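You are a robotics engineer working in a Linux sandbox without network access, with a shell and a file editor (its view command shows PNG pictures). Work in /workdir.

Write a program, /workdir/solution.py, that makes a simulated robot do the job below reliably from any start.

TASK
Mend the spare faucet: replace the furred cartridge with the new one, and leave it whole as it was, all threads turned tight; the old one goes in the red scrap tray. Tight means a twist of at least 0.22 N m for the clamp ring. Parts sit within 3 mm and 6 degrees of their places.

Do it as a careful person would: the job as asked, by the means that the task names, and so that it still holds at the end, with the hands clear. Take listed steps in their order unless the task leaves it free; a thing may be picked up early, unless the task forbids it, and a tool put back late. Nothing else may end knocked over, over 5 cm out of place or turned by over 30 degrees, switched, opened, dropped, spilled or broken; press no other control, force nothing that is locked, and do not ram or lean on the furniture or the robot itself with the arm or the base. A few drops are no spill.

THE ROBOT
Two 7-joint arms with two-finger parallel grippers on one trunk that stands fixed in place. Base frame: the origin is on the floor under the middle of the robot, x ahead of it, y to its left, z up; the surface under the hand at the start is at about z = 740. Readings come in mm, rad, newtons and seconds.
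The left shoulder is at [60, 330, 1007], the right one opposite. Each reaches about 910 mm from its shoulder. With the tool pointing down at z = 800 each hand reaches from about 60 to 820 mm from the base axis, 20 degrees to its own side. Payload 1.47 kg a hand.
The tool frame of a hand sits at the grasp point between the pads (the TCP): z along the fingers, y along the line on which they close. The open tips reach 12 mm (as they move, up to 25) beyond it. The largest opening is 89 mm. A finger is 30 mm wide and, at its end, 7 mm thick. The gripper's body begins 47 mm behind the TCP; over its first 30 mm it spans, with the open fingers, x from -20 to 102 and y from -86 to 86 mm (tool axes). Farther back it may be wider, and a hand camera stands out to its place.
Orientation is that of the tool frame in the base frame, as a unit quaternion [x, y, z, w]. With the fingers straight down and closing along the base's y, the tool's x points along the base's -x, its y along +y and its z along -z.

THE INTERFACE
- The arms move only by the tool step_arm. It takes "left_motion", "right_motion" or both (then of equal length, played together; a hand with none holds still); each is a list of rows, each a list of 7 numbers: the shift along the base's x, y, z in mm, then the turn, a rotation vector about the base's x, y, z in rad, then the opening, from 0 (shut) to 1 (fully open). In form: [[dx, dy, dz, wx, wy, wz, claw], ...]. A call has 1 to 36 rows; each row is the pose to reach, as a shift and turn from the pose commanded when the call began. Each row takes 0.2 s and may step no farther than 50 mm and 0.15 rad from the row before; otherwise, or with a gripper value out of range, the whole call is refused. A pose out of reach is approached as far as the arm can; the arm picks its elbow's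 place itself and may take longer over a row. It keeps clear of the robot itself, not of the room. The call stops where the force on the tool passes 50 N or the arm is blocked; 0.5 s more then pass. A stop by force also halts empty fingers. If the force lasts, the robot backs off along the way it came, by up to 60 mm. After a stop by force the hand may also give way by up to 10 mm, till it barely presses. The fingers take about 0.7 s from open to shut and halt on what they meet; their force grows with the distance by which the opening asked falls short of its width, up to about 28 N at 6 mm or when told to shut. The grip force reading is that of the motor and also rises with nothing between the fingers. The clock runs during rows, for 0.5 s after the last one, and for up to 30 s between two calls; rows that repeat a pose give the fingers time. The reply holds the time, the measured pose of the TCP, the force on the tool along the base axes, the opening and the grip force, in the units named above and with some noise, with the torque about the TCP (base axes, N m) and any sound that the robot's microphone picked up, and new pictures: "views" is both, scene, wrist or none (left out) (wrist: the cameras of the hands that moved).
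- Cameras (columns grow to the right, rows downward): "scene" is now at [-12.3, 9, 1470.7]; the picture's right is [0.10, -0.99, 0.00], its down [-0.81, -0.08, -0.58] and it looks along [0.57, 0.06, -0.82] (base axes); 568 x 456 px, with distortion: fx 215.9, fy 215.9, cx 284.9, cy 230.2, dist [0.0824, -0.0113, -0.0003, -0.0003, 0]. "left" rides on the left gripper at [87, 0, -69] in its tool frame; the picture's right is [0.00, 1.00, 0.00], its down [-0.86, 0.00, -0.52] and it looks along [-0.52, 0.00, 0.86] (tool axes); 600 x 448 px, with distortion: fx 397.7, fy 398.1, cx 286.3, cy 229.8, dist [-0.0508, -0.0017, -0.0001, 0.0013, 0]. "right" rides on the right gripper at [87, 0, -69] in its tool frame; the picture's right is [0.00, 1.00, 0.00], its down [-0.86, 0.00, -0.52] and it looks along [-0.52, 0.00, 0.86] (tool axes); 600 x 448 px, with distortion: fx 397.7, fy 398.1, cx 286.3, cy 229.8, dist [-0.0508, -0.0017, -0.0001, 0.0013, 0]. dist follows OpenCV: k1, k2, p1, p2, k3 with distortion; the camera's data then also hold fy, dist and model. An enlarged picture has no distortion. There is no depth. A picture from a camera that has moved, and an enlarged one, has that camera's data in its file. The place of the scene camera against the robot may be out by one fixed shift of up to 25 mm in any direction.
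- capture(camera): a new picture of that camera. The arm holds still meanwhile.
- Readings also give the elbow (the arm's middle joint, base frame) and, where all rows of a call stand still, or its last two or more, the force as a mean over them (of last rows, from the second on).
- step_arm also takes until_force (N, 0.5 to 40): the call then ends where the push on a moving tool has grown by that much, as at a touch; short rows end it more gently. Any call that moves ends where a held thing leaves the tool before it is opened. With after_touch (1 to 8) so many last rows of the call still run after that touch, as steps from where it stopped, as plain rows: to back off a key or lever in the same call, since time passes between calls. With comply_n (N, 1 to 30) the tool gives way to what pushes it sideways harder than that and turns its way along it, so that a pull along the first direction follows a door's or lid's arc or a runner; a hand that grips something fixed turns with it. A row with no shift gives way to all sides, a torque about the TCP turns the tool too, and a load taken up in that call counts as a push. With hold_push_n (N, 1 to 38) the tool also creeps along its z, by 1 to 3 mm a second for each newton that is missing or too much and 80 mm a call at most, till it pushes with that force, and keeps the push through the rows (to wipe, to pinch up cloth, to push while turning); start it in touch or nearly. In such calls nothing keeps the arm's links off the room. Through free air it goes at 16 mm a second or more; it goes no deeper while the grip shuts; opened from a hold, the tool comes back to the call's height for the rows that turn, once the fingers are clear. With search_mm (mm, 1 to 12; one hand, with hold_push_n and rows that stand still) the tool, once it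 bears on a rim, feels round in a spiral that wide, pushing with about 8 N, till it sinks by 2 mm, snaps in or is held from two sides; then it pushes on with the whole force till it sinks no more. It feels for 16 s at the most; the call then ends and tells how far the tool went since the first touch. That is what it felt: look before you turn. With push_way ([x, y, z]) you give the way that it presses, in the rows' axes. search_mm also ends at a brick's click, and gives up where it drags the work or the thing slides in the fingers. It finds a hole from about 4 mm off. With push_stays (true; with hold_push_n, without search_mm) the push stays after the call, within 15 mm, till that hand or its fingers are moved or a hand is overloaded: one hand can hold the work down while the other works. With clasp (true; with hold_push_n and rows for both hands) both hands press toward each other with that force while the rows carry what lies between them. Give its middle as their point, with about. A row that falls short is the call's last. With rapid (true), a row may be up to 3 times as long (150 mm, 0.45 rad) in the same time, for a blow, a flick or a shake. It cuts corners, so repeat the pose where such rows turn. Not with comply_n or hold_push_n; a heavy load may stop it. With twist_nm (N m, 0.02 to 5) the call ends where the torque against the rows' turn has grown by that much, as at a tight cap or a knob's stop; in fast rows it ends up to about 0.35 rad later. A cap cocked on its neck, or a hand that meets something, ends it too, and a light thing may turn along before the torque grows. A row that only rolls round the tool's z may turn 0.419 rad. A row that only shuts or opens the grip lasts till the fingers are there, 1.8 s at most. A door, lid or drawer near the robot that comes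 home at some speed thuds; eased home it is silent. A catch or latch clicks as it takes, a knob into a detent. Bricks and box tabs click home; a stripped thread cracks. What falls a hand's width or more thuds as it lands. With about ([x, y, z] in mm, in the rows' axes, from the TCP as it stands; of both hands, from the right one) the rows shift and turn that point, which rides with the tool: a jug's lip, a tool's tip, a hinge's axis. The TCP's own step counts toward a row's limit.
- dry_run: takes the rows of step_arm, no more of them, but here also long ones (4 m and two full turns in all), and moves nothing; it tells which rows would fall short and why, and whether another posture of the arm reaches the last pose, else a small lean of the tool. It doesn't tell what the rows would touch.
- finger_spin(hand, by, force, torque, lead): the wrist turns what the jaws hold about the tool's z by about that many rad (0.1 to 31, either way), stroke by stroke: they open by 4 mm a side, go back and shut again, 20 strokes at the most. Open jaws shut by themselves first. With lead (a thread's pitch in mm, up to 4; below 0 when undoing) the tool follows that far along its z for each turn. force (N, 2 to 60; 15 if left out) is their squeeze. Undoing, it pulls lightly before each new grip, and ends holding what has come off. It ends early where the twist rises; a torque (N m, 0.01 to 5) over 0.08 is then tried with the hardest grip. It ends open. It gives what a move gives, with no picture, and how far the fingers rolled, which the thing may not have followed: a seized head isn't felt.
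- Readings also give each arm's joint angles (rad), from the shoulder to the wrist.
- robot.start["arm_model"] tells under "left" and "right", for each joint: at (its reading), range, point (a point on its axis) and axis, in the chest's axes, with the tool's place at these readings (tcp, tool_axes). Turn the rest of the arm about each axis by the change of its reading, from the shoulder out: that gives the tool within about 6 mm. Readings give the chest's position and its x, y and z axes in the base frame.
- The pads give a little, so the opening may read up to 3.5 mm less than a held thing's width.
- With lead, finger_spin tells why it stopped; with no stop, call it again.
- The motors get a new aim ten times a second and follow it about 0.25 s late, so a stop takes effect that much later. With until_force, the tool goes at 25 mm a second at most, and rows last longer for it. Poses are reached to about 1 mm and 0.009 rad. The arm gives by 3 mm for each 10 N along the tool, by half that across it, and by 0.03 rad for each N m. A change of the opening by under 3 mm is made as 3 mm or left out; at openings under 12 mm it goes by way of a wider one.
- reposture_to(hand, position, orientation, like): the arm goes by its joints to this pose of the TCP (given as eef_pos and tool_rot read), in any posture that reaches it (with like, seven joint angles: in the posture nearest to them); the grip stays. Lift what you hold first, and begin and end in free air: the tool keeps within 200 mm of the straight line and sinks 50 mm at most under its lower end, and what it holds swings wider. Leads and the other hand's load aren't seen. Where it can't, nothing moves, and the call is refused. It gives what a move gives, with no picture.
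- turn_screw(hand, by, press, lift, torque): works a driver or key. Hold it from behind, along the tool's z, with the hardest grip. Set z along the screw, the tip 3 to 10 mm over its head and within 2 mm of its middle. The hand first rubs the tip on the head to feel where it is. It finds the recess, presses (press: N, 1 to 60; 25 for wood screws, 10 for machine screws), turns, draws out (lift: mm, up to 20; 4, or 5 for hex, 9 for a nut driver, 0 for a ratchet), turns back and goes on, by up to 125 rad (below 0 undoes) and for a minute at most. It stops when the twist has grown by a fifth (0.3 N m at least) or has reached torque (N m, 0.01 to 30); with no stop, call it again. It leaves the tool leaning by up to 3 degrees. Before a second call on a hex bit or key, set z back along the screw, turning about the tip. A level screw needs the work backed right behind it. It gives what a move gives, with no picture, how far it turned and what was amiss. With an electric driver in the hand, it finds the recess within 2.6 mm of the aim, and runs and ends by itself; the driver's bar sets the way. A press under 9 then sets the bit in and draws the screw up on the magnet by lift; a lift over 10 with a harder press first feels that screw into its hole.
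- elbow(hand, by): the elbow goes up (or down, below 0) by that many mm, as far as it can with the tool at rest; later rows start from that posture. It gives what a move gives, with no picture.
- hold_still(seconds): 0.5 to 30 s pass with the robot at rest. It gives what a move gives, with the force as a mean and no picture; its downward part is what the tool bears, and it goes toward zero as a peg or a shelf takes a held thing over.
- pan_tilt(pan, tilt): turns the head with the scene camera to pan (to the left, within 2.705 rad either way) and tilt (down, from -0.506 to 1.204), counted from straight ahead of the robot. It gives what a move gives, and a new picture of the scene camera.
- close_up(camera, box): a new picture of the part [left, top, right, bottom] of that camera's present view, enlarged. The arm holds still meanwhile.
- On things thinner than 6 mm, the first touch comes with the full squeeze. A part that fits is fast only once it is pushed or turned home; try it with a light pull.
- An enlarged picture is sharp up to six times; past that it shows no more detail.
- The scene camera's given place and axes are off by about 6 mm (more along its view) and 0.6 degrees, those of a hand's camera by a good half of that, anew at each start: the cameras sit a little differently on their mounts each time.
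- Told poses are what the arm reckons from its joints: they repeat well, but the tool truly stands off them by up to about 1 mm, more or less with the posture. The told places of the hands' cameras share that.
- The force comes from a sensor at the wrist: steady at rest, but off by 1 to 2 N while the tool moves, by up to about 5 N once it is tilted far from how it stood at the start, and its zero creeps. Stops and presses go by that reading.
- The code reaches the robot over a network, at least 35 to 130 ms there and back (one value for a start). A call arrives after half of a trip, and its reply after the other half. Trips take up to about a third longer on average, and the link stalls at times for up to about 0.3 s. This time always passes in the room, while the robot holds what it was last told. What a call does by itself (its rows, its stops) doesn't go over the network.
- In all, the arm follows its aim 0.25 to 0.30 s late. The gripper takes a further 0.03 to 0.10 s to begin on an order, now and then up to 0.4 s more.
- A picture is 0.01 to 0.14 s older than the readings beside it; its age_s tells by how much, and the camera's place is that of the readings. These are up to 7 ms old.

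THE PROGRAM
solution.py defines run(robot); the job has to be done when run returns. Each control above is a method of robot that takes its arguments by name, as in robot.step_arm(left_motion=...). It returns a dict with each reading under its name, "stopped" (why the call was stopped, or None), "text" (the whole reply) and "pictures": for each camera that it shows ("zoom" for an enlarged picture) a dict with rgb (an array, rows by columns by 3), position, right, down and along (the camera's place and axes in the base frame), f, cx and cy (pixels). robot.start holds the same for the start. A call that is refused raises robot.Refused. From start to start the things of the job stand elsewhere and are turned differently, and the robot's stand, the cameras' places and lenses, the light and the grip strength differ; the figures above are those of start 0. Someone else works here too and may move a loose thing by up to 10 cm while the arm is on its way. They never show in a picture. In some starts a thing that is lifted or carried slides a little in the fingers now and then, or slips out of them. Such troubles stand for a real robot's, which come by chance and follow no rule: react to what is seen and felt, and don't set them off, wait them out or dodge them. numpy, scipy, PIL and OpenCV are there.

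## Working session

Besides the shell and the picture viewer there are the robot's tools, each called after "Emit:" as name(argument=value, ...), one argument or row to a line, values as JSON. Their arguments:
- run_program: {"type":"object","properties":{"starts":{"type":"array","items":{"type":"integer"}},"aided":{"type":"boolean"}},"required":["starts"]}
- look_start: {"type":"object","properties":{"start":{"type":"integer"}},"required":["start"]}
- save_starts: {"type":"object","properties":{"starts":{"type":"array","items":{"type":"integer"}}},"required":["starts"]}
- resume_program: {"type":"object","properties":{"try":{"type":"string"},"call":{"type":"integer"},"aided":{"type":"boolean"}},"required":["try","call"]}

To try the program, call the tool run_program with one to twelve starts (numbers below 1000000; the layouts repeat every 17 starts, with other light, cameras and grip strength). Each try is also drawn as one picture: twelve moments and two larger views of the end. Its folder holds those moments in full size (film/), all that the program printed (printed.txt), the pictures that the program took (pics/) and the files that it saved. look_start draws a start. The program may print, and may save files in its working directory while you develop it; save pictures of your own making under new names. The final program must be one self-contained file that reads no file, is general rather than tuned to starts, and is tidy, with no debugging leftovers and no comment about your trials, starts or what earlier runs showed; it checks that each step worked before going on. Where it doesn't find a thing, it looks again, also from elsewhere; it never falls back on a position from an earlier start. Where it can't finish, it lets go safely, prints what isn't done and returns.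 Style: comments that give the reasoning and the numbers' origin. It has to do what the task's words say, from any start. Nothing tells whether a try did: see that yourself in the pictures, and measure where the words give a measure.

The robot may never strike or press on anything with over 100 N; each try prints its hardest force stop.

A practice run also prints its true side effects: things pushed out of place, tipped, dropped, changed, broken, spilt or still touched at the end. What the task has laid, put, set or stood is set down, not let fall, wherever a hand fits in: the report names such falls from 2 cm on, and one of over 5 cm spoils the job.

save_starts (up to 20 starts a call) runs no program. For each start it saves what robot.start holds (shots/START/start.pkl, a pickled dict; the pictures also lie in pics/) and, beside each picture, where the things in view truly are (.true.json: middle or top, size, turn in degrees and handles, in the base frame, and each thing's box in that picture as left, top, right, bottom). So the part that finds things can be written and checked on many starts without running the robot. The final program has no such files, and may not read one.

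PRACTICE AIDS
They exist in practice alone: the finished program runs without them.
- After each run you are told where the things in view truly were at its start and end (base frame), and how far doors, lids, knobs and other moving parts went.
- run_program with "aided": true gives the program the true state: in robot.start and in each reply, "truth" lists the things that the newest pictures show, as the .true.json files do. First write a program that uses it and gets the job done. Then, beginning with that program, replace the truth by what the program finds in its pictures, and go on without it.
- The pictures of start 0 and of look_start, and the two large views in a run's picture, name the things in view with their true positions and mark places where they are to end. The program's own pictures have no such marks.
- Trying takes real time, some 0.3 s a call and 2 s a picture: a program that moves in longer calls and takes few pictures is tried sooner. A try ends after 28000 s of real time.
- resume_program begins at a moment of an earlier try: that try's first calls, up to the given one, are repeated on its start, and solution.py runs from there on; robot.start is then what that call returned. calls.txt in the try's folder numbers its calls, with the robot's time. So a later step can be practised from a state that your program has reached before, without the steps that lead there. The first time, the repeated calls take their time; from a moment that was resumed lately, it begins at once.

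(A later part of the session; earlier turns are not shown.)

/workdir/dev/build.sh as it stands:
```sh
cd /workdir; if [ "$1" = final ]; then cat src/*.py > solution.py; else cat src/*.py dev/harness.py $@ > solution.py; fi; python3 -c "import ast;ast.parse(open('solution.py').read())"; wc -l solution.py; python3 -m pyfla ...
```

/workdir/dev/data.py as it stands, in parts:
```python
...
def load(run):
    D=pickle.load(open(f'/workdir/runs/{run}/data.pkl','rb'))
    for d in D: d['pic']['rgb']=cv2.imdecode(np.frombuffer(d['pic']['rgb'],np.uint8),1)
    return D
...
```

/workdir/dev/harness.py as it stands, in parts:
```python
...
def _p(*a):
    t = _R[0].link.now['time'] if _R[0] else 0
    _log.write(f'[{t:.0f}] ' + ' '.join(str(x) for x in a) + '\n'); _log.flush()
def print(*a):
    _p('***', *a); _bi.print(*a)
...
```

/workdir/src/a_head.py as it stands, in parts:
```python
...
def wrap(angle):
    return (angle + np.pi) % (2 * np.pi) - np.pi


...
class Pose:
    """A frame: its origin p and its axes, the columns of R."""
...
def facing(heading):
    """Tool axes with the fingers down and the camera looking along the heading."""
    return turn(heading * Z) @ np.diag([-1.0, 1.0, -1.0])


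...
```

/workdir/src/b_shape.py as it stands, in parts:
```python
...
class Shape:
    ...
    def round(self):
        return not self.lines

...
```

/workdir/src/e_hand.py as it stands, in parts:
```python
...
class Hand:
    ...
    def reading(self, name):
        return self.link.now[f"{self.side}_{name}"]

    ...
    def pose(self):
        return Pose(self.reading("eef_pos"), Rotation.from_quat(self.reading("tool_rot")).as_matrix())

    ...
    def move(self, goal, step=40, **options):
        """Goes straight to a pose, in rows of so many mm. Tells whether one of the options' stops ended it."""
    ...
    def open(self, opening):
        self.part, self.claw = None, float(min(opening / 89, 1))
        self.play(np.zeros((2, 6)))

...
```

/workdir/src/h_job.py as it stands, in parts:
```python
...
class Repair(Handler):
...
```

```bash
cd /workdir; d=$(ls -d runs/* | tail -1); cat $d/log.txt | cut -c1-220
```

```text
[19] search faucet at [606. -24.] 0 True err [-2.   0.6 -4.5] tilt 0.0/0 yaw 0.2 0.55/1206 cpu 2.5
[23] confirm faucet True [602.8 -27.5 735.1] err [-1.8  0.8 -4.9] tilt 0.0/0 yaw 0.2 0.55/1064 cpu 0.6
[33] touch_table 740.40 at [500.1 120.2 764.4] F [-0.1, -0.4, 1.0] cpu 0.0
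[49] calibrate_right [-0.   2.7 -2.9] 0.84/402 0.77/394 0.75/310 0.70/378 cpu 0.7
[55] confirm faucet True [603.4 -27.8 739.9] err [-1.4  0.5 -0.1] tilt 0.0/0 yaw -0.1 0.71/999 cpu 0.3
[66] calibrate_left [-2.4  0.7 -1. ] 0.75/361 cpu 0.2
[80] confirm faucet True [603.4 -28.  739.9] err [-1.4  0.3 -0.1] tilt 0.0/0 yaw -0.1 0.71/997 cpu 0.3
[83] search new cartridge at [ 555.8 -282.9] 0 True err [-1.3  0.5  1.8] tilt 0.7/0 0.71/365 cpu 1.1
[85] confirm new cartridge True [ 540.5 -269.7  744.5] err [-1.4  0.7  0.5] tilt 0.6/0 0.74/363 cpu 0.1
[89] confirm faucet True [603.2 -27.7 740.1] err [-1.7  0.6  0.1] tilt 0.0/0 yaw -0.2 0.67/993 cpu 0.3
[91] confirm lever True [603.5 -27.7 864.5] err [-0.5  0.6  0.7] tilt 0.4/0 yaw -0.2 0.84/390 cpu 0.1
[96]     step_arm ['heard: pop']
[96] grip right lever at [604.  -28.  891.2] hd -83 lean 0 w 37.5 spare 22 cpu 0.0
[108] measure lever True tcp-in-part [ 0.1  0.7 26.8] lean 0.4 err [-0.4  0.9  0.9] tilt 0.5/1 yaw -0.2 0.59/253 0.59/253 cpu 0.5
[116] set_down right at [491.  142.8 797.7] cpu 0.5
[122] confirm faucet True [603.9 -28.6 740.5] err [-0.9 -0.3  0.5] tilt 0.0/0 yaw -0.0 0.70/938 cpu 0.3
[124] confirm dome cover True [603.5 -27.6 829. ] err [-0.5  0.4  0.5] tilt 0.3/0 0.73/191 cpu 0.1
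[134]     step_arm ['heard: pop']
[134] grip right dome cover at [602.8 -27.6 853.5] hd -60 lean 0 w 53.9 spare 22 cpu 0.1
[146] measure dome cover True tcp-in-part [-0.6  0.4 27. ] lean 0.3 err [-0.9  0.7  0.9] tilt 0.6/1 0.57/244 0.57/244 cpu 0.1
[154] set_down right at [580.6 131.3 798.3] cpu 0.2
[160] confirm faucet True [603.2 -28.  740. ] err [-1.5  0.3  0. ] tilt 0.0/0 yaw 0.0 0.66/950 cpu 0.3
[162] confirm clamp ring True [603.6 -26.6 831.6] err [-0.4  1.4  1.6] tilt 0.5/0 0.70/169 cpu 0.1
[170] grip right clamp ring at [604.2 -26.4 856.8] hd -90 lean 0 w 46.8 spare 22 cpu 0.1
[218] unscrew [604.4 -26.7 868.8] cpu 0.1
[232] measure clamp ring True tcp-in-part [-0.4  2.7 26. ] lean 0.3 err [-0.6  0.6  0.3] tilt 0.6/0 0.68/257 0.68/257 cpu 0.2
[239] set_down right at [ 450.1 -122.8  797.3] cpu 0.2
[244] confirm faucet True [603.2 -27.8 740.1] err [-1.5 -0.5  0.1] tilt 0.0/0 yaw -0.0 0.62/1030 cpu 0.3
[245] confirm furred cartridge True [603.7 -27.6 806.8] err [-1.2  0.4  0.8] tilt 0.2/0 0.68/290 cpu 0.1
[250] grip right furred cartridge at [604.  -27.8 869.5] hd -90 lean 0 w 24.8 spare 22 cpu 0.1
[261] measure furred cartridge True tcp-in-part [ 0.4  0.6 63.1] lean 1.0 err [-0.8  0.2  0.6] tilt 0.7/1 0.64/236 0.64/236 cpu 0.1
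[267] set_down right at [430.5   9.4 834.3] cpu 0.2
[275] search scrap tray at [595.5 315.4] 0 True err [-2.5  1.3 -4.8] yaw -0.3 0.79/326 cpu 1.1
[278] confirm scrap tray True [580.5 306.3 739.8] err [-2.5 -1.7 -0.2] yaw -0.4 0.92/326 0.92/324 cpu 0.3
[284] confirm furred cartridge True [428.2   9.5 739.5] err [-2.5 -0.4 -0.5] tilt 0.5/0 0.78/362 cpu 0.1
[285] confirm furred cartridge True [428.1   9.5 739.5] err [-2.6 -0.5 -0.5] tilt 0.5/0 0.79/362 cpu 0.1
[290] grip left furred cartridge at [428.2   8.9 802.5] hd 90 lean 0 w 24.8 spare 22 cpu 0.1
[297] measure furred cartridge True tcp-in-part [ 0.7  0.3 62.4] lean 0.6 err [-1.9 -0.6  0.1] tilt 0.2/1 0.74/235 0.74/235 cpu 0.2
[306] set_down left at [580.9 304.9 836.2] cpu 0.2
[310] confirm scrap tray True [580.3 306.5 739.1] err [-2.7 -1.5 -0.9] yaw -0.5 0.87/326 cpu 0.2
[311] confirm furred cartridge True [580.6 305.8 743.8] err [-2.  -1.  -0.2] tilt 0.6/0 0.64/364 cpu 0.1
[322] confirm new cartridge True [ 540.6 -270.1  745. ] err [-1.3  0.3  1. ] tilt 0.6/0 0.72/361 cpu 0.1
[327] grip right new cartridge at [ 541.5 -269.4  808.3] hd -90 lean 0 w 24.8 spare 22 cpu 0.1
[332]    STOP stopped in row 5 (right hand): the held thing left the tool; the commanded pose is now the measured one
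[332] *** Setback: the new cartridge slipped out of the fingers
[350] confirm faucet True [603.4 -27.8 740.1] err [-1.3 -0.6  0.1] tilt 0.0/0 yaw 0.1 0.81/790 cpu 0.2
[353] search new cartridge at [ 540.6 -270.1] 0 True err [-2.7 -2.7 -4.2] tilt 88.7/90 0.67/258 cpu 1.1
[357] confirm new cartridge True [ 522.8 -278.6  761.7] err [-0.9  0.7 -0. ] tilt 89.6/90 0.52/254 0.60/254 cpu 0.2
[367] grip right new cartridge at [ 507.9 -285.9  778.8] hd -153 lean 0 w 35.3 spare 22 cpu 0.0
[370] measure new cartridge True tcp-in-part [-16.7   0.4  16.5] lean 89.8 err [-0.5 -0.1  1. ] tilt 89.5/90 0.66/191 0.66/191 cpu 0.1
[375] measure new cartridge True tcp-in-part [-16.8  -0.6  17.2] lean 90.2 err [-0.3 -0.7  0.2] tilt 90.3/91 0.67/190 0.67/190 cpu 0.1
[395] hand_over True cpu 0.7
[408] measure new cartridge True tcp-in-part [ 0.6  0.3 61.9] lean 0.6 err [-1.3 -0.2  0.3] tilt 0.7/0 0.73/229 0.73/229 cpu 0.1
[415] set_down left at [430.6  11.1 831.7] cpu 0.2
[427] confirm new cartridge True [431.6   9.3 740.8] err [-0.3  0.7  0.8] tilt 0.6/0 0.68/361 cpu 0.1
[432] grip right new cartridge at [431.    9.8 804.4] hd -90 lean 0 w 24.8 spare 22 cpu 0.1
[436]    STOP stopped in row 6 (right hand): the held thing left the tool; the commanded pose is now the measured one
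[436] *** Setback: the new cartridge slipped out of the fingers
[454] confirm faucet True [603.  -27.4 740. ] err [-1.7 -0.2 -0. ] tilt 0.0/0 yaw 0.1 0.81/789 cpu 0.2
[457] search new cartridge at [432.2  10. ] 0 True err [-0.9 -0.3  0.7] tilt 0.2/0 0.63/364 cpu 1.2
[460] confirm new cartridge True [431.5   6.4 740.7] err [-0.4 -0.2  0.7] tilt 0.5/0 0.70/361 cpu 0.1
[465] grip right new cartridge at [431.1   7.  803.9] hd -75 lean 1 w 24.8 spare 22 cpu 0.1
[472] confirm faucet True [603.4 -27.7 740.2] err [-1.3 -0.4  0.2] tilt 0.0/0 yaw 0.0 0.84/725 cpu 0.2
[474] measure new cartridge True tcp-in-part [ 0.1  0.2 63.2] lean 0.8 err [-0.4  0.8  0.7] tilt 0.3/1 0.70/230 0.70/230 cpu 0.2
[483] insert new cartridge off seat [-0.3  0.3  0.7] cpu 0.4
[487] confirm new cartridge True [603.4 -27.2 807.1] err [-0.5  0.8  1.1] tilt 0.2/0 0.73/290 cpu 0.1
[488] confirm faucet True [603.3 -27.7 739.9] err [-1.4 -0.4 -0.1] tilt 0.0/0 yaw 0.2 0.83/705 cpu 0.2
[488] inspect new cartridge off [-0.4  0.2  1.2] tilt 0.2 yaw -0.1 cpu 0.3
[493] confirm clamp ring True [ 449.  -120.4  741.3] err [-0.9  0.6  1.3] tilt 0.9/0 0.71/270 cpu 0.1
[501] grip right clamp ring at [ 449.2 -120.9  766.6] hd -90 lean 0 w 47.1 spare 22 cpu 0.1
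[509] confirm faucet True [603.3 -27.5 740.6] err [-1.5 -0.3  0.6] tilt 0.0/0 yaw -0.0 0.74/1065 cpu 0.3
[510] measure clamp ring True tcp-in-part [-0.2  0.3 26. ] lean 0.6 err [-0.6  0.9  1.3] tilt 0.4/1 0.64/262 0.64/262 cpu 0.2
[521] insert clamp ring off seat [-0.4  0.4  5.1] cpu 0.5
[579] tighten wrist -0.794 cpu 0.1
[583] confirm clamp ring True [603.3 -26.9 831.9] err [-0.8  1.2  1.9] tilt 0.3/0 0.67/168 cpu 0.1
[584] confirm faucet True [602.8 -27.5 740. ] err [-1.8 -0.2  0. ] tilt 0.0/0 yaw 0.2 0.71/783 cpu 0.3
[584] inspect clamp ring off [-0.5  0.5  1.9] tilt 0.3 yaw -0.2 cpu 0.4
[586]     step_arm ['right hand out of reach, approached as far as the arm can: row 2 (row 2: joint 1 at its end (1 is at the shoulder); short by 8.0 mm and 0.0 rad)']
[586]     step_arm ['right hand out of reach, approached as far as the arm can: row 1 (row 1: joint 1 at its end (1 is at the shoulder); short by 19.0 mm and 0.0 rad)']
[586] confirm dome cover True [578.3 132.6 737.5] err [-2.4  2.8 -2. ] tilt 2.8/0 0.71/45 0.75/46 cpu 0.2
[588]     step_arm ['right hand out of reach, approached as far as the arm can: row 1 (row 1: joint 1 at its end (1 is at the shoulder); short by 35.0 mm and 0.0 rad)']
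[589]     step_arm ['right hand out of reach, approached as far as the arm can: row 1 (row 1: joint 1 at its end (1 is at the shoulder); short by 19.0 mm and 0.0 rad)']
[592]     step_arm ['right hand out of reach, approached as far as the arm can: row 5 (row 5: joint 1 at its end (1 is at the shoulder); short by 4.0 mm and 0.0 rad)']
[592] *** Setback: the robot refused: row 1 steps farther than a row can; nothing moved
[596]     step_arm ['right hand out of reach, approached as far as the arm can: row 2 (row 2: joint 1 at its end (1 is at the shoulder); short by 4.0 mm and 0.0 rad)']
[609] confirm dome cover True [579.7 130.6 740.7] err [-0.3  0.6  1.2] tilt 0.3/0 0.71/261 0.69/260 cpu 0.2
[618] grip right dome cover at [579.6 130.5 764.9] hd -45 lean 0 w 53.9 spare 22 cpu 0.1
[627] confirm faucet True [603.3 -27.9 740.2] err [-1.3 -0.7  0.2] tilt 0.0/0 yaw 0.1 0.67/949 cpu 0.3
[628] measure dome cover True tcp-in-part [-0.2  1.1 23.6] lean 0.6 err [-0.3  0.6  1.1] tilt 0.7/1 0.61/245 0.61/245 cpu 0.2
[640] insert dome cover off seat [-0.3  0.3  2.5] cpu 0.5
[647]     step_arm ['heard: snap']
[647] press dome cover [604.5 -27.8 883.3] cpu 0.0
[648]    STOP stopped in row 2 (right hand): the held thing left the tool; the commanded pose is now the measured one
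[648] *** Setback: the right hand was stopped: stopped in row 2 (right hand): the held thing left the tool; the commanded pose is now the measured one
[666] confirm dome cover True [603.2 -27.4 828.9] err [-0.7  0.6  0.4] tilt 0.3/0 0.72/197 cpu 0.1
[674] grip right dome cover at [603.7 -26.7 853.9] hd -75 lean 0 w 53.9 spare 22 cpu 0.1
[676]     step_arm ['heard: pop']
[680] confirm faucet True [603.2 -28.1 740.2] err [-0.5 -0.8  0.2] tilt 0.0/0 yaw 0.1 0.67/948 cpu 0.3
[681] measure dome cover True tcp-in-part [-0.2  0.2 24.4] lean 0.5 err [-0.6  0.6  0.4] tilt 0.7/1 0.62/247 0.62/247 cpu 0.2
[693] insert dome cover off seat [-0.6  0.6  2.5] cpu 0.5
[700]     step_arm ['heard: snap']
[700] press dome cover [604.1 -28.  883. ] cpu 0.0
[701]    STOP stopped in row 2 (right hand): the held thing left the tool; the commanded pose is now the measured one
[701] *** Setback: the right hand was stopped: stopped in row 2 (right hand): the held thing left the tool; the commanded pose is now the measured one
[720] confirm dome cover True [603.4 -27.5 829. ] err [-0.5  0.6  0.5] tilt 0.2/0 0.73/198 cpu 0.1
[729] grip right dome cover at [603.6 -27.6 852.6] hd -45 lean 0 w 53.9 spare 22 cpu 0.1
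[731]     step_arm ['heard: pop']
[735] confirm faucet True [603.1 -27.9 740.2] err [-0.5 -0.6  0.2] tilt 0.0/0 yaw 0.2 0.67/947 cpu 0.3
[737] measure dome cover True tcp-in-part [-0.3  0.7 23.5] lean 0.2 err [-0.6  0.9  0.3] tilt 0.4/0 0.59/241 0.59/241 cpu 0.2
[748] insert dome cover off seat [-0.2  0.3  2.1] cpu 0.5
[756]     step_arm ['heard: snap']
[756] press dome cover [604.1 -27.8 883. ] cpu 0.0
[756]    STOP stopped in row 2 (right hand): the held thing left the tool; the commanded pose is now the measured one
[756] *** Setback: the right hand was stopped: stopped in row 2 (right hand): the held thing left the tool; the commanded pose is now the measured one
[775] confirm dome cover True [603.2 -27.7 828.9] err [-0.8  0.3  0.4] tilt 0.3/0 0.73/197 cpu 0.1
[784] grip right dome cover at [603.8 -27.8 853.6] hd -90 lean 0 w 53.9 spare 22 cpu 0.1
[785]     step_arm ['heard: pop']
[789] confirm faucet True [602.7 -27.7 740.5] err [-0.9 -0.5  0.5] tilt 0.0/0 yaw -0.7 0.67/939 cpu 0.2
[791] measure dome cover True tcp-in-part [ 0.8  0.5 24.6] lean 0.2 err [-1.   1.1  1.2] tilt 0.2/0 0.62/242 0.62/242 cpu 0.1
[802] insert dome cover off seat [-0.4  0.2  1.7] cpu 0.4
[810]     step_arm ['heard: snap']
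[810] press dome cover [603.6 -27.2 882.9] cpu 0.0
[811]    STOP stopped in row 2 (right hand): the held thing left the tool; the commanded pose is now the measured one
[811] *** Setback: the right hand was stopped: stopped in row 2 (right hand): the held thing left the tool; the commanded pose is now the measured one
[829] confirm dome cover True [602.9 -27.6 828.9] err [-1.   0.4  0.4] tilt 0.3/0 0.73/192 cpu 0.1
[838] grip right dome cover at [602.9 -28.3 853. ] hd -150 lean 0 w 53.6 spare 22 cpu 0.1
[840]     step_arm ['heard: pop']
[845] confirm faucet True [602.5 -27.9 740.2] err [-1.  -0.6  0.2] tilt 0.0/0 yaw -0.7 0.67/939 cpu 0.3
[846] measure dome cover True tcp-in-part [ 0.7 -1.4 24.2] lean 0.2 err [-0.3  1.   1.1] tilt 0.2/0 0.61/252 0.61/252 cpu 0.1
[858] insert dome cover off seat [-0.4  0.6  1.9] cpu 0.5
[865]     step_arm ['heard: snap']
[865] press dome cover [603.4 -28.1 883. ] cpu 0.0
[866]    STOP stopped in row 2 (right hand): the held thing left the tool; the commanded pose is now the measured one
[866] *** Setback: the right hand was stopped: stopped in row 2 (right hand): the held thing left the tool; the commanded pose is now the measured one
[884] confirm dome cover True [602.8 -27.7 828.9] err [-1.1  0.3  0.4] tilt 0.2/0 0.74/195 cpu 0.1
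[892] grip right dome cover at [603.6 -27.6 853.4] hd -90 lean 0 w 53.6 spare 22 cpu 0.1
[894]     step_arm ['heard: pop']
[898] confirm faucet True [602.5 -27.6 740.4] err [-0.9 -0.3  0.4] tilt 0.0/0 yaw -0.5 0.67/943 cpu 0.2
[899] measure dome cover True tcp-in-part [ 0.6  0.8 24.4] lean 0.5 err [-0.5  0.9  1.3] tilt 0.3/0 0.64/236 0.64/236 cpu 0.1
[911] insert dome cover off seat [-0.2  0.1  1.8] cpu 0.4
[918]     step_arm ['heard: snap']
[918] press dome cover [604.  -27.2 883. ] cpu 0.0
[919]    STOP stopped in row 2 (right hand): the held thing left the tool; the commanded pose is now the measured one
[919] *** Setback: the right hand was stopped: stopped in row 2 (right hand): the held thing left the tool; the commanded pose is now the measured one
[927] *** Not done: fit the dome cover; fit the lever; see that the furred cartridge is still in the tray; take the hands away
[927] END cpu 34.813046148
```

```bash
cd /workdir; python3 - <<'EOF'
import pickle,numpy as np
np.set_printoptions(precision=2,suppress=True)
d=pickle.load(open('shots/0/start.pkl','rb'))
for s in ('right','left'):
    m=d['arm_model'][s]
    for k in m: print(s,k,np.round(m[k],2).tolist())
print(d['text'][-900:])
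EOF
sed -n '395,402p' runs/021_start4/calls.txt | cut -c1-300; ls runs/021_start4/film
```

```text
right at [1.08, -0.51, -0.41, 2.06, -0.2, 1.55, -2.42]
right range [[-3.05, 3.05], [-2.02, 2.06], [-3.05, 3.05], [-0.05, 3.16], [-3.05, 3.05], [-1.66, 3.11], [-3.05, 3.05]]
right point [[60.0, -330.0, 0.0], [60.0, -330.0, 0.0], [-7.4, -456.6, 255.5], [30.8, -429.4, 279.0], [298.7, -213.4, 348.8], [298.7, -213.4, 348.8], [355.8, -163.1, 251.8]]
right axis [[0.0, 0.0, 1.0], [-0.88, 0.47, 0.0], [-0.23, -0.43, 0.87], [-0.65, 0.74, 0.2], [0.75, 0.66, -0.02], [-0.66, 0.75, -0.0], [0.0, 0.0, -1.0]]
395 666.2 s close_up
396 667.4 s step_arm
397 668.5 s step_arm
398 672.9 s step_arm
399 674.5 s step_arm
400 676.3 s step_arm
401 678.1 s step_arm
402 678.9 s step_arm
00_0s.png
01_38s.png
02_73s.png
03_108s.png
04_153s.png
05_216s.png
06_306s.png
07_425s.png
08_586s.png
09_690s.png
10_809s.png
11_927s.pngTraceback (most recent call last):
  File "<stdin>", line 6, in <module>
    return _wrapfunc(a, 'round', decimals=decimals, out=out)
    return _wrapit(obj, method, *args, **kwds)
    result = getattr(arr, method)(*args, **kwds)
numpy._core._exceptions._UFuncOutputCastingError: Cannot cast ufunc 'multiply' output from dtype('float64') to dtype('bool') with casting rule 'same_kind'
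```

View /workdir/runs/021_start4/film.png

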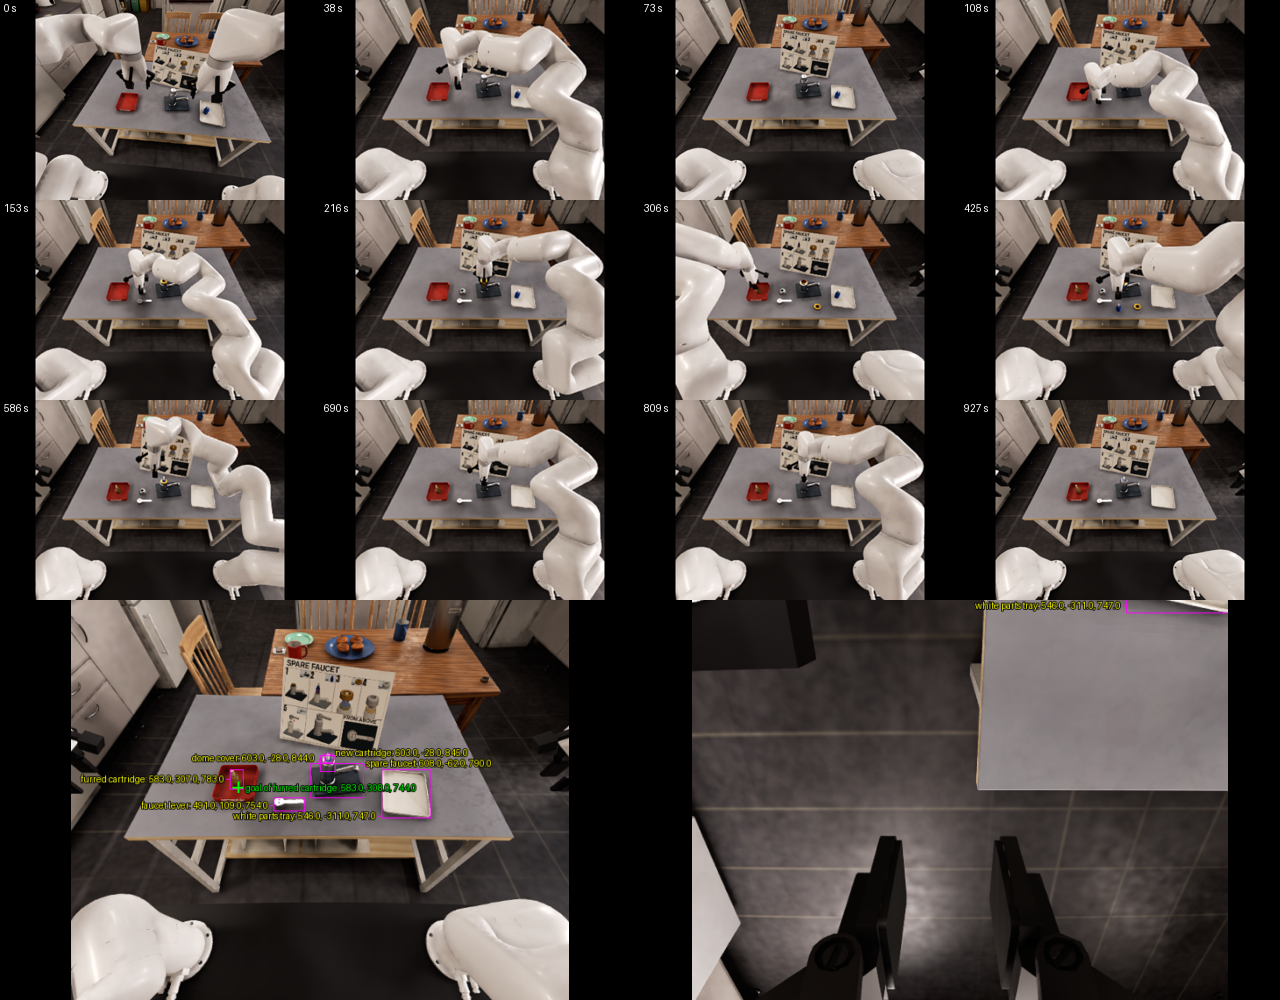

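```bash
cd /workdir; cat > dev/x1.py <<'EOF'


def experiment(robot):
    j = Repair(robot); np.set_printoptions(precision=2, suppress=True, linewidth=200)
    def show(h, tag): _p(tag, h.side, h.pose.p.round(), np.array(h.reading('joint angles')), h.reading('elbow'))
    for h in j.hands: show(h, 'start'); h.move(h.home); show(h, 'home')
    def tour(h):
        s = -h.sign
        for p in ((600, -30, 1000), (560, 140, 960), (450, 200, 1000), (400, 0, 1000), (500, -300, 1000), (350, -200, 1000), (600, -30, 1000), (560, 140, 960)):
            try: h.move(Pose((p[0], s * p[1], p[2]), facing(h.usual)))
            except Setback as e: _p(e)
            show(h, 'tour')
        h.move(h.home); show(h, 'home')
    for h in (j.right, j.left):
        tour(h)
        q = np.array(h.reading('joint angles'))
        if q[1] < 0:
            q[0] = wrap(q[0] + np.pi); q[1] = -q[1]; q[2] = wrap(q[2] + np.pi)
            try:
                r = j.link('reposture_to', hand=h.side, position=h.reading('eef_pos'), orientation=h.reading('tool_rot'), like=[float(a) for a in q])
                show(h, 'flipped'); _p(r['text'][-300:])
            except Setback as e: _p(e)
        tour(h); tour(h)
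EOF
bash dev/build.sh dev/x1.py
```

```text
1488 solution.py
```

Emit:
run_program(
  starts=[4],
  aided=true,
)

```text
start 4: the program ran to its end; ended at 155 s after 58 calls; force stops 0; side effects: none; picture: runs/022_start4/film.png
truly, at the start (base frame, mm): spare faucet middle [609.0, -63.0, 790.0], turned -83.0 degrees; new cartridge middle [542.0, -270.0, 783.0], turned -98.0 degrees; dome cover middle [604.0, -28.0, 844.0], turned -83.0 degrees; faucet lever middle [608.0, -61.0, 878.0], turned -83.0 degrees; scrap tray top [583.0, 308.0, 744.0], turned -89.0 degrees; red scrap tray middle [583.0, 308.0, 755.0], turned -89.0 degrees; white parts tray middle [546.0, -311.0, 747.0], turned -98.0 degrees
truly, at the end (base frame, mm): spare faucet middle [609.0, -63.0, 790.0], turned -83.0 degrees; new cartridge middle [542.0, -270.0, 783.0], turned -98.0 degrees; dome cover middle [604.0, -28.0, 844.0], turned -83.0 degrees; faucet lever middle [608.0, -61.0, 878.0], turned -83.0 degrees; scrap tray top [583.0, 308.0, 744.0], turned -89.0 degrees; white parts tray middle [546.0, -311.0, 747.0], turned -98.0 degrees
```

```bash
cd /workdir; d=$(ls -d runs/* | tail -1); cat $d/log.txt | cut -c1-200; python3 - <<'EOF'
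import pickle
for s in range(17):
    d=pickle.load(open(f'shots/{s}/start.pkl','rb')); print(s,d['left_joint angles'],d['right_joint angles'],d['chest position'])
EOF
```

```text
[0] start left [ 435.  156. 1070.] [ 1.42 -0.35 -0.83  1.97 -0.26  1.42 -2.48] [88.0, 402.8, 1293.8]
[3] home left [ 330.  480. 1082.] [ 0.59 -0.85 -0.68  2.2  -0.49  1.66 -1.51] [-83.1, 465.0, 1230.9]
[3] start right [ 364. -146. 1104.] [ 1.   -0.44 -0.35  2.05 -0.15  1.51 -2.45] [32.0, -406.9, 1292.9]
[6] home right [ 330. -481. 1082.] [ 0.33 -0.72 -0.56  2.21 -0.35  1.57 -1.68] [-83.0, -407.0, 1256.0]
[10] tour right [ 600.  -30. 1001.] [ 0.67  0.53 -0.23  1.23  0.12  1.39 -1.13] [219.1, -221.1, 1234.1]
[12] tour right [560. 140. 959.] [ 0.81  0.93 -0.14  0.67  0.11  1.54 -0.86] [250.1, -143.0, 1138.9]
[14] tour right [450. 201. 999.] [ 0.99  0.74 -0.12  0.88  0.08  1.52 -0.67] [194.0, -135.1, 1187.1]
[16] tour right [ 400.   -0. 1000.] [ 0.97 -0.01 -0.2   1.96 -0.    1.19 -0.8 ] [96.0, -295.9, 1301.1]
[18] tour right [ 500. -300. 1000.] [ 0.7  -0.14 -0.61  2.07 -0.08  1.19 -1.43] [81.2, -351.1, 1303.0]
[20] tour right [ 349. -200. 1000.] [ 0.78 -0.57 -0.29  2.44 -0.17  1.26 -0.99] [-13.1, -423.0, 1280.2]
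[23] tour right [ 600.  -30. 1002.] [ 0.72  0.54 -0.31  1.23  0.16  1.4  -1.15] [216.0, -215.0, 1233.0]
[25] tour right [560. 140. 958.] [ 0.84  0.93 -0.24  0.69  0.2   1.53 -0.88] [245.9, -139.8, 1142.0]
[30] home right [ 331. -479. 1082.] [ 0.53 -0.82 -0.66  2.2  -0.46  1.63 -1.55] [-82.8, -452.0, 1237.1]
[35] flipped right [ 332. -479. 1081.] [-2.51  0.87  2.45  2.19 -0.52  1.67 -1.49] [-79.8, -472.9, 1227.0]
[35] , 0.0, 0.0]
right_gripper_width: 88.7
right_grip_force: 0.1
right_joint angles: [-2.512, 0.869, 2.449, 2.194, -0.515, 1.672, -1.485]
right_elbow: [-79.8, -472.9, 1227.0]
chest position: [0.1, -0.0, 1007.2]
chest axes: [[1.0, 0.0, 0.0], [0.0, 1.0, 0.0], [0.0, 0.0, 1.0]]
head pan, tilt: [0.089, 0.859]
[39] tour right [ 600.  -30. 1000.] [-2.23 -0.58  2.54  1.24  0.32  1.41 -1.24] [205.1, -192.9, 1228.0]
[40] tour right [560. 140. 961.] [-2.2  -0.96  2.62  0.68  0.42  1.57 -0.95] [238.0, -130.1, 1137.1]
[42] tour right [450. 201. 999.] [-1.93 -0.8   2.56  0.87  0.41  1.56 -0.8 ] [172.9, -115.0, 1179.1]
[44] tour right [ 399.   -0. 1000.] [-1.59  0.01  2.37  1.95 -0.01  1.2  -0.8 ] [97.0, -296.0, 1300.0]
[46] tour right [ 500. -301. 1000.] [-1.89  0.27  2.06  2.07 -0.26  1.21 -1.3 ] [86.9, -396.0, 1295.9]
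[47] tour right [ 349. -200.  999.] [-2.02  0.67  2.58  2.44 -0.35  1.3  -0.81] [21.9, -474.2, 1264.1]
[50] tour right [ 601.  -30. 1002.] [-2.17 -0.62  2.41  1.22  0.41  1.44 -1.28] [203.1, -181.9, 1222.0]
[52] tour right [560. 140. 960.] [-2.16 -0.99  2.48  0.66  0.54  1.6  -0.98] [236.9, -126.0, 1132.0]
[57] home right [ 331. -479. 1082.] [-2.29  1.03  2.4   2.17 -0.64  1.79 -1.34] [-66.1, -526.9, 1191.9]
[61] tour right [ 600.  -32. 1000.] [-2.06 -0.69  2.21  1.23  0.54  1.48 -1.35] [196.0, -164.0, 1212.9]
[63] tour right [559. 141. 959.] [-2.13 -1.04  2.32  0.63  0.68  1.64 -1.  ] [236.9, -121.0, 1123.9]
[64] tour right [ 450.  200. 1001.] [-1.84 -0.86  2.31  0.86  0.59  1.6  -0.87] [162.0, -104.0, 1171.1]
[67] tour right [ 400.    0. 1000.] [-1.1   0.02  1.88  1.95 -0.02  1.19 -0.78] [100.1, -297.9, 1299.9]
[69] tour right [ 500. -301. 1000.] [-1.57  0.57  1.89  2.04 -0.55  1.33 -1.05] [110.0, -474.1, 1263.1]
[72] tour right [ 351. -200. 1000.] [-1.78  0.78  2.41  2.42 -0.49  1.38 -0.68] [58.1, -511.1, 1243.0]
[75] tour right [ 600.  -30. 1000.] [-2.03 -0.72  2.15  1.21  0.58  1.5  -1.36] [194.7, -157.0, 1207.8]
[76] tour right [560. 140. 959.] [-2.1  -1.03  2.27  0.67  0.72  1.63 -1.03] [230.9, -117.9, 1127.9]
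[81] home right [ 330. -480. 1082.] [-2.16  1.13  2.38  2.15 -0.71  1.89 -1.24] [-49.2, -555.9, 1166.9]
[85] tour left [ 600.   31. 1001.] [ 0.87  0.57 -0.55  1.24  0.3   1.41 -1.23] [207.0, 198.2, 1228.9]
[86] tour left [ 560. -141.  959.] [ 0.9   0.97 -0.41  0.65  0.33  1.57 -0.92] [244.0, 133.0, 1134.0]
[89] tour left [ 450. -201. 1000.] [ 1.16  0.78 -0.46  0.88  0.32  1.54 -0.76] [176.0, 119.8, 1183.1]
[91] tour left [ 400.    0. 1000.] [ 1.31 -0.01 -0.54  1.96 -0.01  1.19 -0.79] [97.0, 296.0, 1300.0]
[94] tour left [ 500.  299. 1000.] [ 1.13 -0.21 -0.98  2.06 -0.19  1.2  -1.34] [84.9, 379.0, 1300.0]
[95] tour left [ 350.  200. 1000.] [ 1.05 -0.64 -0.51  2.44 -0.31  1.29 -0.85] [14.1, 462.1, 1269.9]
[98] tour left [ 600.   31. 1001.] [ 0.92  0.6  -0.64  1.23  0.35  1.43 -1.25] [205.0, 189.9, 1226.1]
[100] tour left [ 561. -140.  959.] [ 0.93  0.96 -0.48  0.68  0.39  1.56 -0.94] [238.8, 130.8, 1138.2]
[105] home left [ 330.  479. 1082.] [ 0.79 -0.98 -0.73  2.18 -0.6   1.76 -1.39] [-72.0, 512.1, 1203.2]
[110] flipped left [ 330.  479. 1083.] [-2.37  0.97  2.41  2.18 -0.6   1.75 -1.4 ] [-72.9, 507.1, 1204.9]
[110] , 0.0]
right_gripper_width: 88.7
right_grip_force: 0.0
right_joint angles: [-2.164, 1.126, 2.384, 2.152, -0.71, 1.89, -1.239]
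right_elbow: [-49.1, -555.9, 1168.1]
chest position: [0.1, -0.0, 1007.2]
chest axes: [[1.0, 0.0001, 0.0], [-0.0001, 1.0, 0.0], [0.0, 0.0, 1.0]]
head pan, tilt: [0.089, 0.859]
[114] tour left [ 600.   31. 1001.] [-2.11 -0.66  2.31  1.22  0.47  1.46 -1.32] [199.9, 172.9, 1217.2]
[116] tour left [ 560. -140.  959.] [-2.15 -1.    2.43  0.67  0.58  1.6  -0.99] [235.1, 124.0, 1132.0]
[117] tour left [ 451. -199. 1000.] [-1.87 -0.83  2.41  0.87  0.52  1.58 -0.83] [165.8, 108.0, 1175.0]
[120] tour left [ 399.   -2. 1000.] [-1.33  0.01  2.11  1.95 -0.01  1.19 -0.79] [97.8, 295.9, 1300.1]
[122] tour left [ 500.  300. 1000.] [-1.69  0.42  1.93  2.06 -0.41  1.26 -1.17] [97.0, 439.0, 1281.9]
[123] tour left [ 350.  200. 1000.] [-1.88  0.72  2.49  2.42 -0.43  1.35 -0.73] [41.1, 493.1, 1255.1]
[126] tour left [ 600.   30. 1000.] [-2.08 -0.68  2.25  1.21  0.51  1.48 -1.33] [199.1, 166.9, 1214.0]
[129] tour left [ 560. -139.  960.] [-2.13 -1.02  2.35  0.66  0.65  1.62 -1.01] [233.9, 122.1, 1130.1]
[133] home left [ 330.  480. 1081.] [-2.2   1.11  2.38  2.17 -0.7   1.86 -1.27] [-55.2, 549.9, 1172.0]
[136] tour left [ 600.   30. 1000.] [-0.09  0.72  0.99  1.21 -0.59  1.5  -0.76] [279.1, 306.0, 1207.0]
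[138] tour left [ 560. -140.  960.] [ 0.5   1.04  0.82  0.63 -0.68  1.64 -0.62] [279.0, 166.0, 1125.2]
[140] tour left [ 450. -199. 1000.] [ 0.53  0.88  0.92  0.88 -0.66  1.61 -0.38] [251.0, 170.0, 1169.9]
[142] tour left [ 401.   -1. 1000.] [-0.75  0.21  1.62  1.94 -0.23  1.22 -0.62] [138.9, 331.9, 1293.9]
[144] tour left [ 500.  300. 1001.] [-1.5   0.68  1.88  2.03 -0.65  1.4  -0.99] [121.1, 496.9, 1245.0]
[146] tour left [ 349.  200. 1000.] [-1.71  0.83  2.38  2.42 -0.55  1.42 -0.62] [70.0, 522.0, 1233.9]
[149] tour left [601.  31. 998.] [-0.1   0.73  1.    1.21 -0.59  1.5  -0.76] [279.8, 307.1, 1206.9]
[151] tour left [ 560. -140.  961.] [ 0.5   1.04  0.82  0.62 -0.68  1.64 -0.62] [279.0, 166.0, 1125.0]
[155] home left [ 330.  480. 1082.] [-2.12  1.17  2.38  2.15 -0.74  1.93 -1.2 ] [-41.0, 567.0, 1156.9]
[155] END cpu 0.48721268
0 [1.436, -0.422, -0.852, 2.065, -0.319, 1.377, -2.449] [1.082, -0.511, -0.41, 2.065, -0.197, 1.552, -2.419] [-0.1, 0.0, 1007.0]
1 [1.087, -0.456, -0.4, 1.892, -0.173, 1.672, -2.433] [1.44, -0.548, -0.824, 2.042, -0.393, 1.497, -2.416] [0.1, 0.0, 1007.0]
2 [1.105, -0.436, -0.417, 2.025, -0.173, 1.522, -2.41] [1.223, -0.483, -0.482, 1.826, -0.22, 1.747, -2.389] [-0.1, 0.0, 1007.0]
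3 [0.663, -0.34, -0.257, 2.056, -0.086, 1.417, -2.707] [1.381, -0.583, -0.787, 2.08, -0.401, 1.501, -2.429] [-0.1, 0.0, 1006.9]
4 [1.422, -0.353, -0.829, 1.97, -0.26, 1.422, -2.475] [1.002, -0.442, -0.347, 2.046, -0.147, 1.515, -2.447] [0.1, -0.0, 1007.2]
5 [0.89, -0.304, -0.223, 1.99, -0.068, 1.449, -2.459] [1.138, -0.527, -0.44, 1.974, -0.216, 1.651, -2.405] [-0.1, -0.1, 1007.0]
6 [0.67, -0.239, -0.04, 1.716, -0.01, 1.665, -2.51] [1.314, -0.759, -0.682, 2.037, -0.456, 1.723, -2.433] [0.0, -0.0, 1007.1]
7 [1.105, -0.476, -0.408, 1.85, -0.187, 1.731, -2.435] [1.157, -0.6, -0.445, 1.976, -0.248, 1.714, -2.396] [-0.0, 0.1, 1006.9]
8 [1.112, -0.426, -0.412, 1.885, -0.168, 1.649, -2.421] [1.436, -0.508, -0.843, 2.082, -0.377, 1.424, -2.421] [0.0, 0.0, 1006.9]
9 [1.107, -0.45, -0.428, 2.087, -0.183, 1.47, -2.405] [1.464, -0.602, -0.81, 1.998, -0.424, 1.585, -2.398] [0.0, -0.1, 1006.9]
10 [0.738, -0.251, -0.075, 1.969, -0.019, 1.424, -2.475] [1.148, -0.89, -0.592, 2.145, -0.459, 1.772, -2.492] [-0.0, 0.0, 1007.0]
11 [0.663, -0.33, -0.253, 2.072, -0.082, 1.391, -2.702] [1.021, -0.408, -0.354, 2.009, -0.138, 1.518, -2.44] [-0.1, 0.0, 1007.0]
12 [0.752, -0.195, -0.091, 1.646, -0.019, 1.688, -2.48] [1.333, -0.7, -0.707, 2.032, -0.435, 1.667, -2.435] [-0.2, -0.0, 1006.9]
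13 [0.923, -0.339, -0.269, 1.792, -0.089, 1.676, -2.482] [1.178, -0.621, -0.449, 1.937, -0.26, 1.772, -2.391] [-0.2, 0.0, 1006.9]
14 [1.389, -0.511, -0.787, 2.014, -0.354, 1.51, -2.449] [1.131, -0.604, -0.438, 2.032, -0.244, 1.663, -2.402] [0.1, -0.1, 1007.2]
15 [0.768, -0.227, -0.096, 1.85, -0.023, 1.517, -2.464] [1.344, -0.672, -0.728, 2.042, -0.428, 1.63, -2.435] [0.2, 0.1, 1006.9]
16 [0.674, -0.258, -0.038, 1.822, -0.009, 1.58, -2.505] [1.333, -0.681, -0.756, 2.149, -0.449, 1.531, -2.424] [0.1, 0.2, 1007.0]
```

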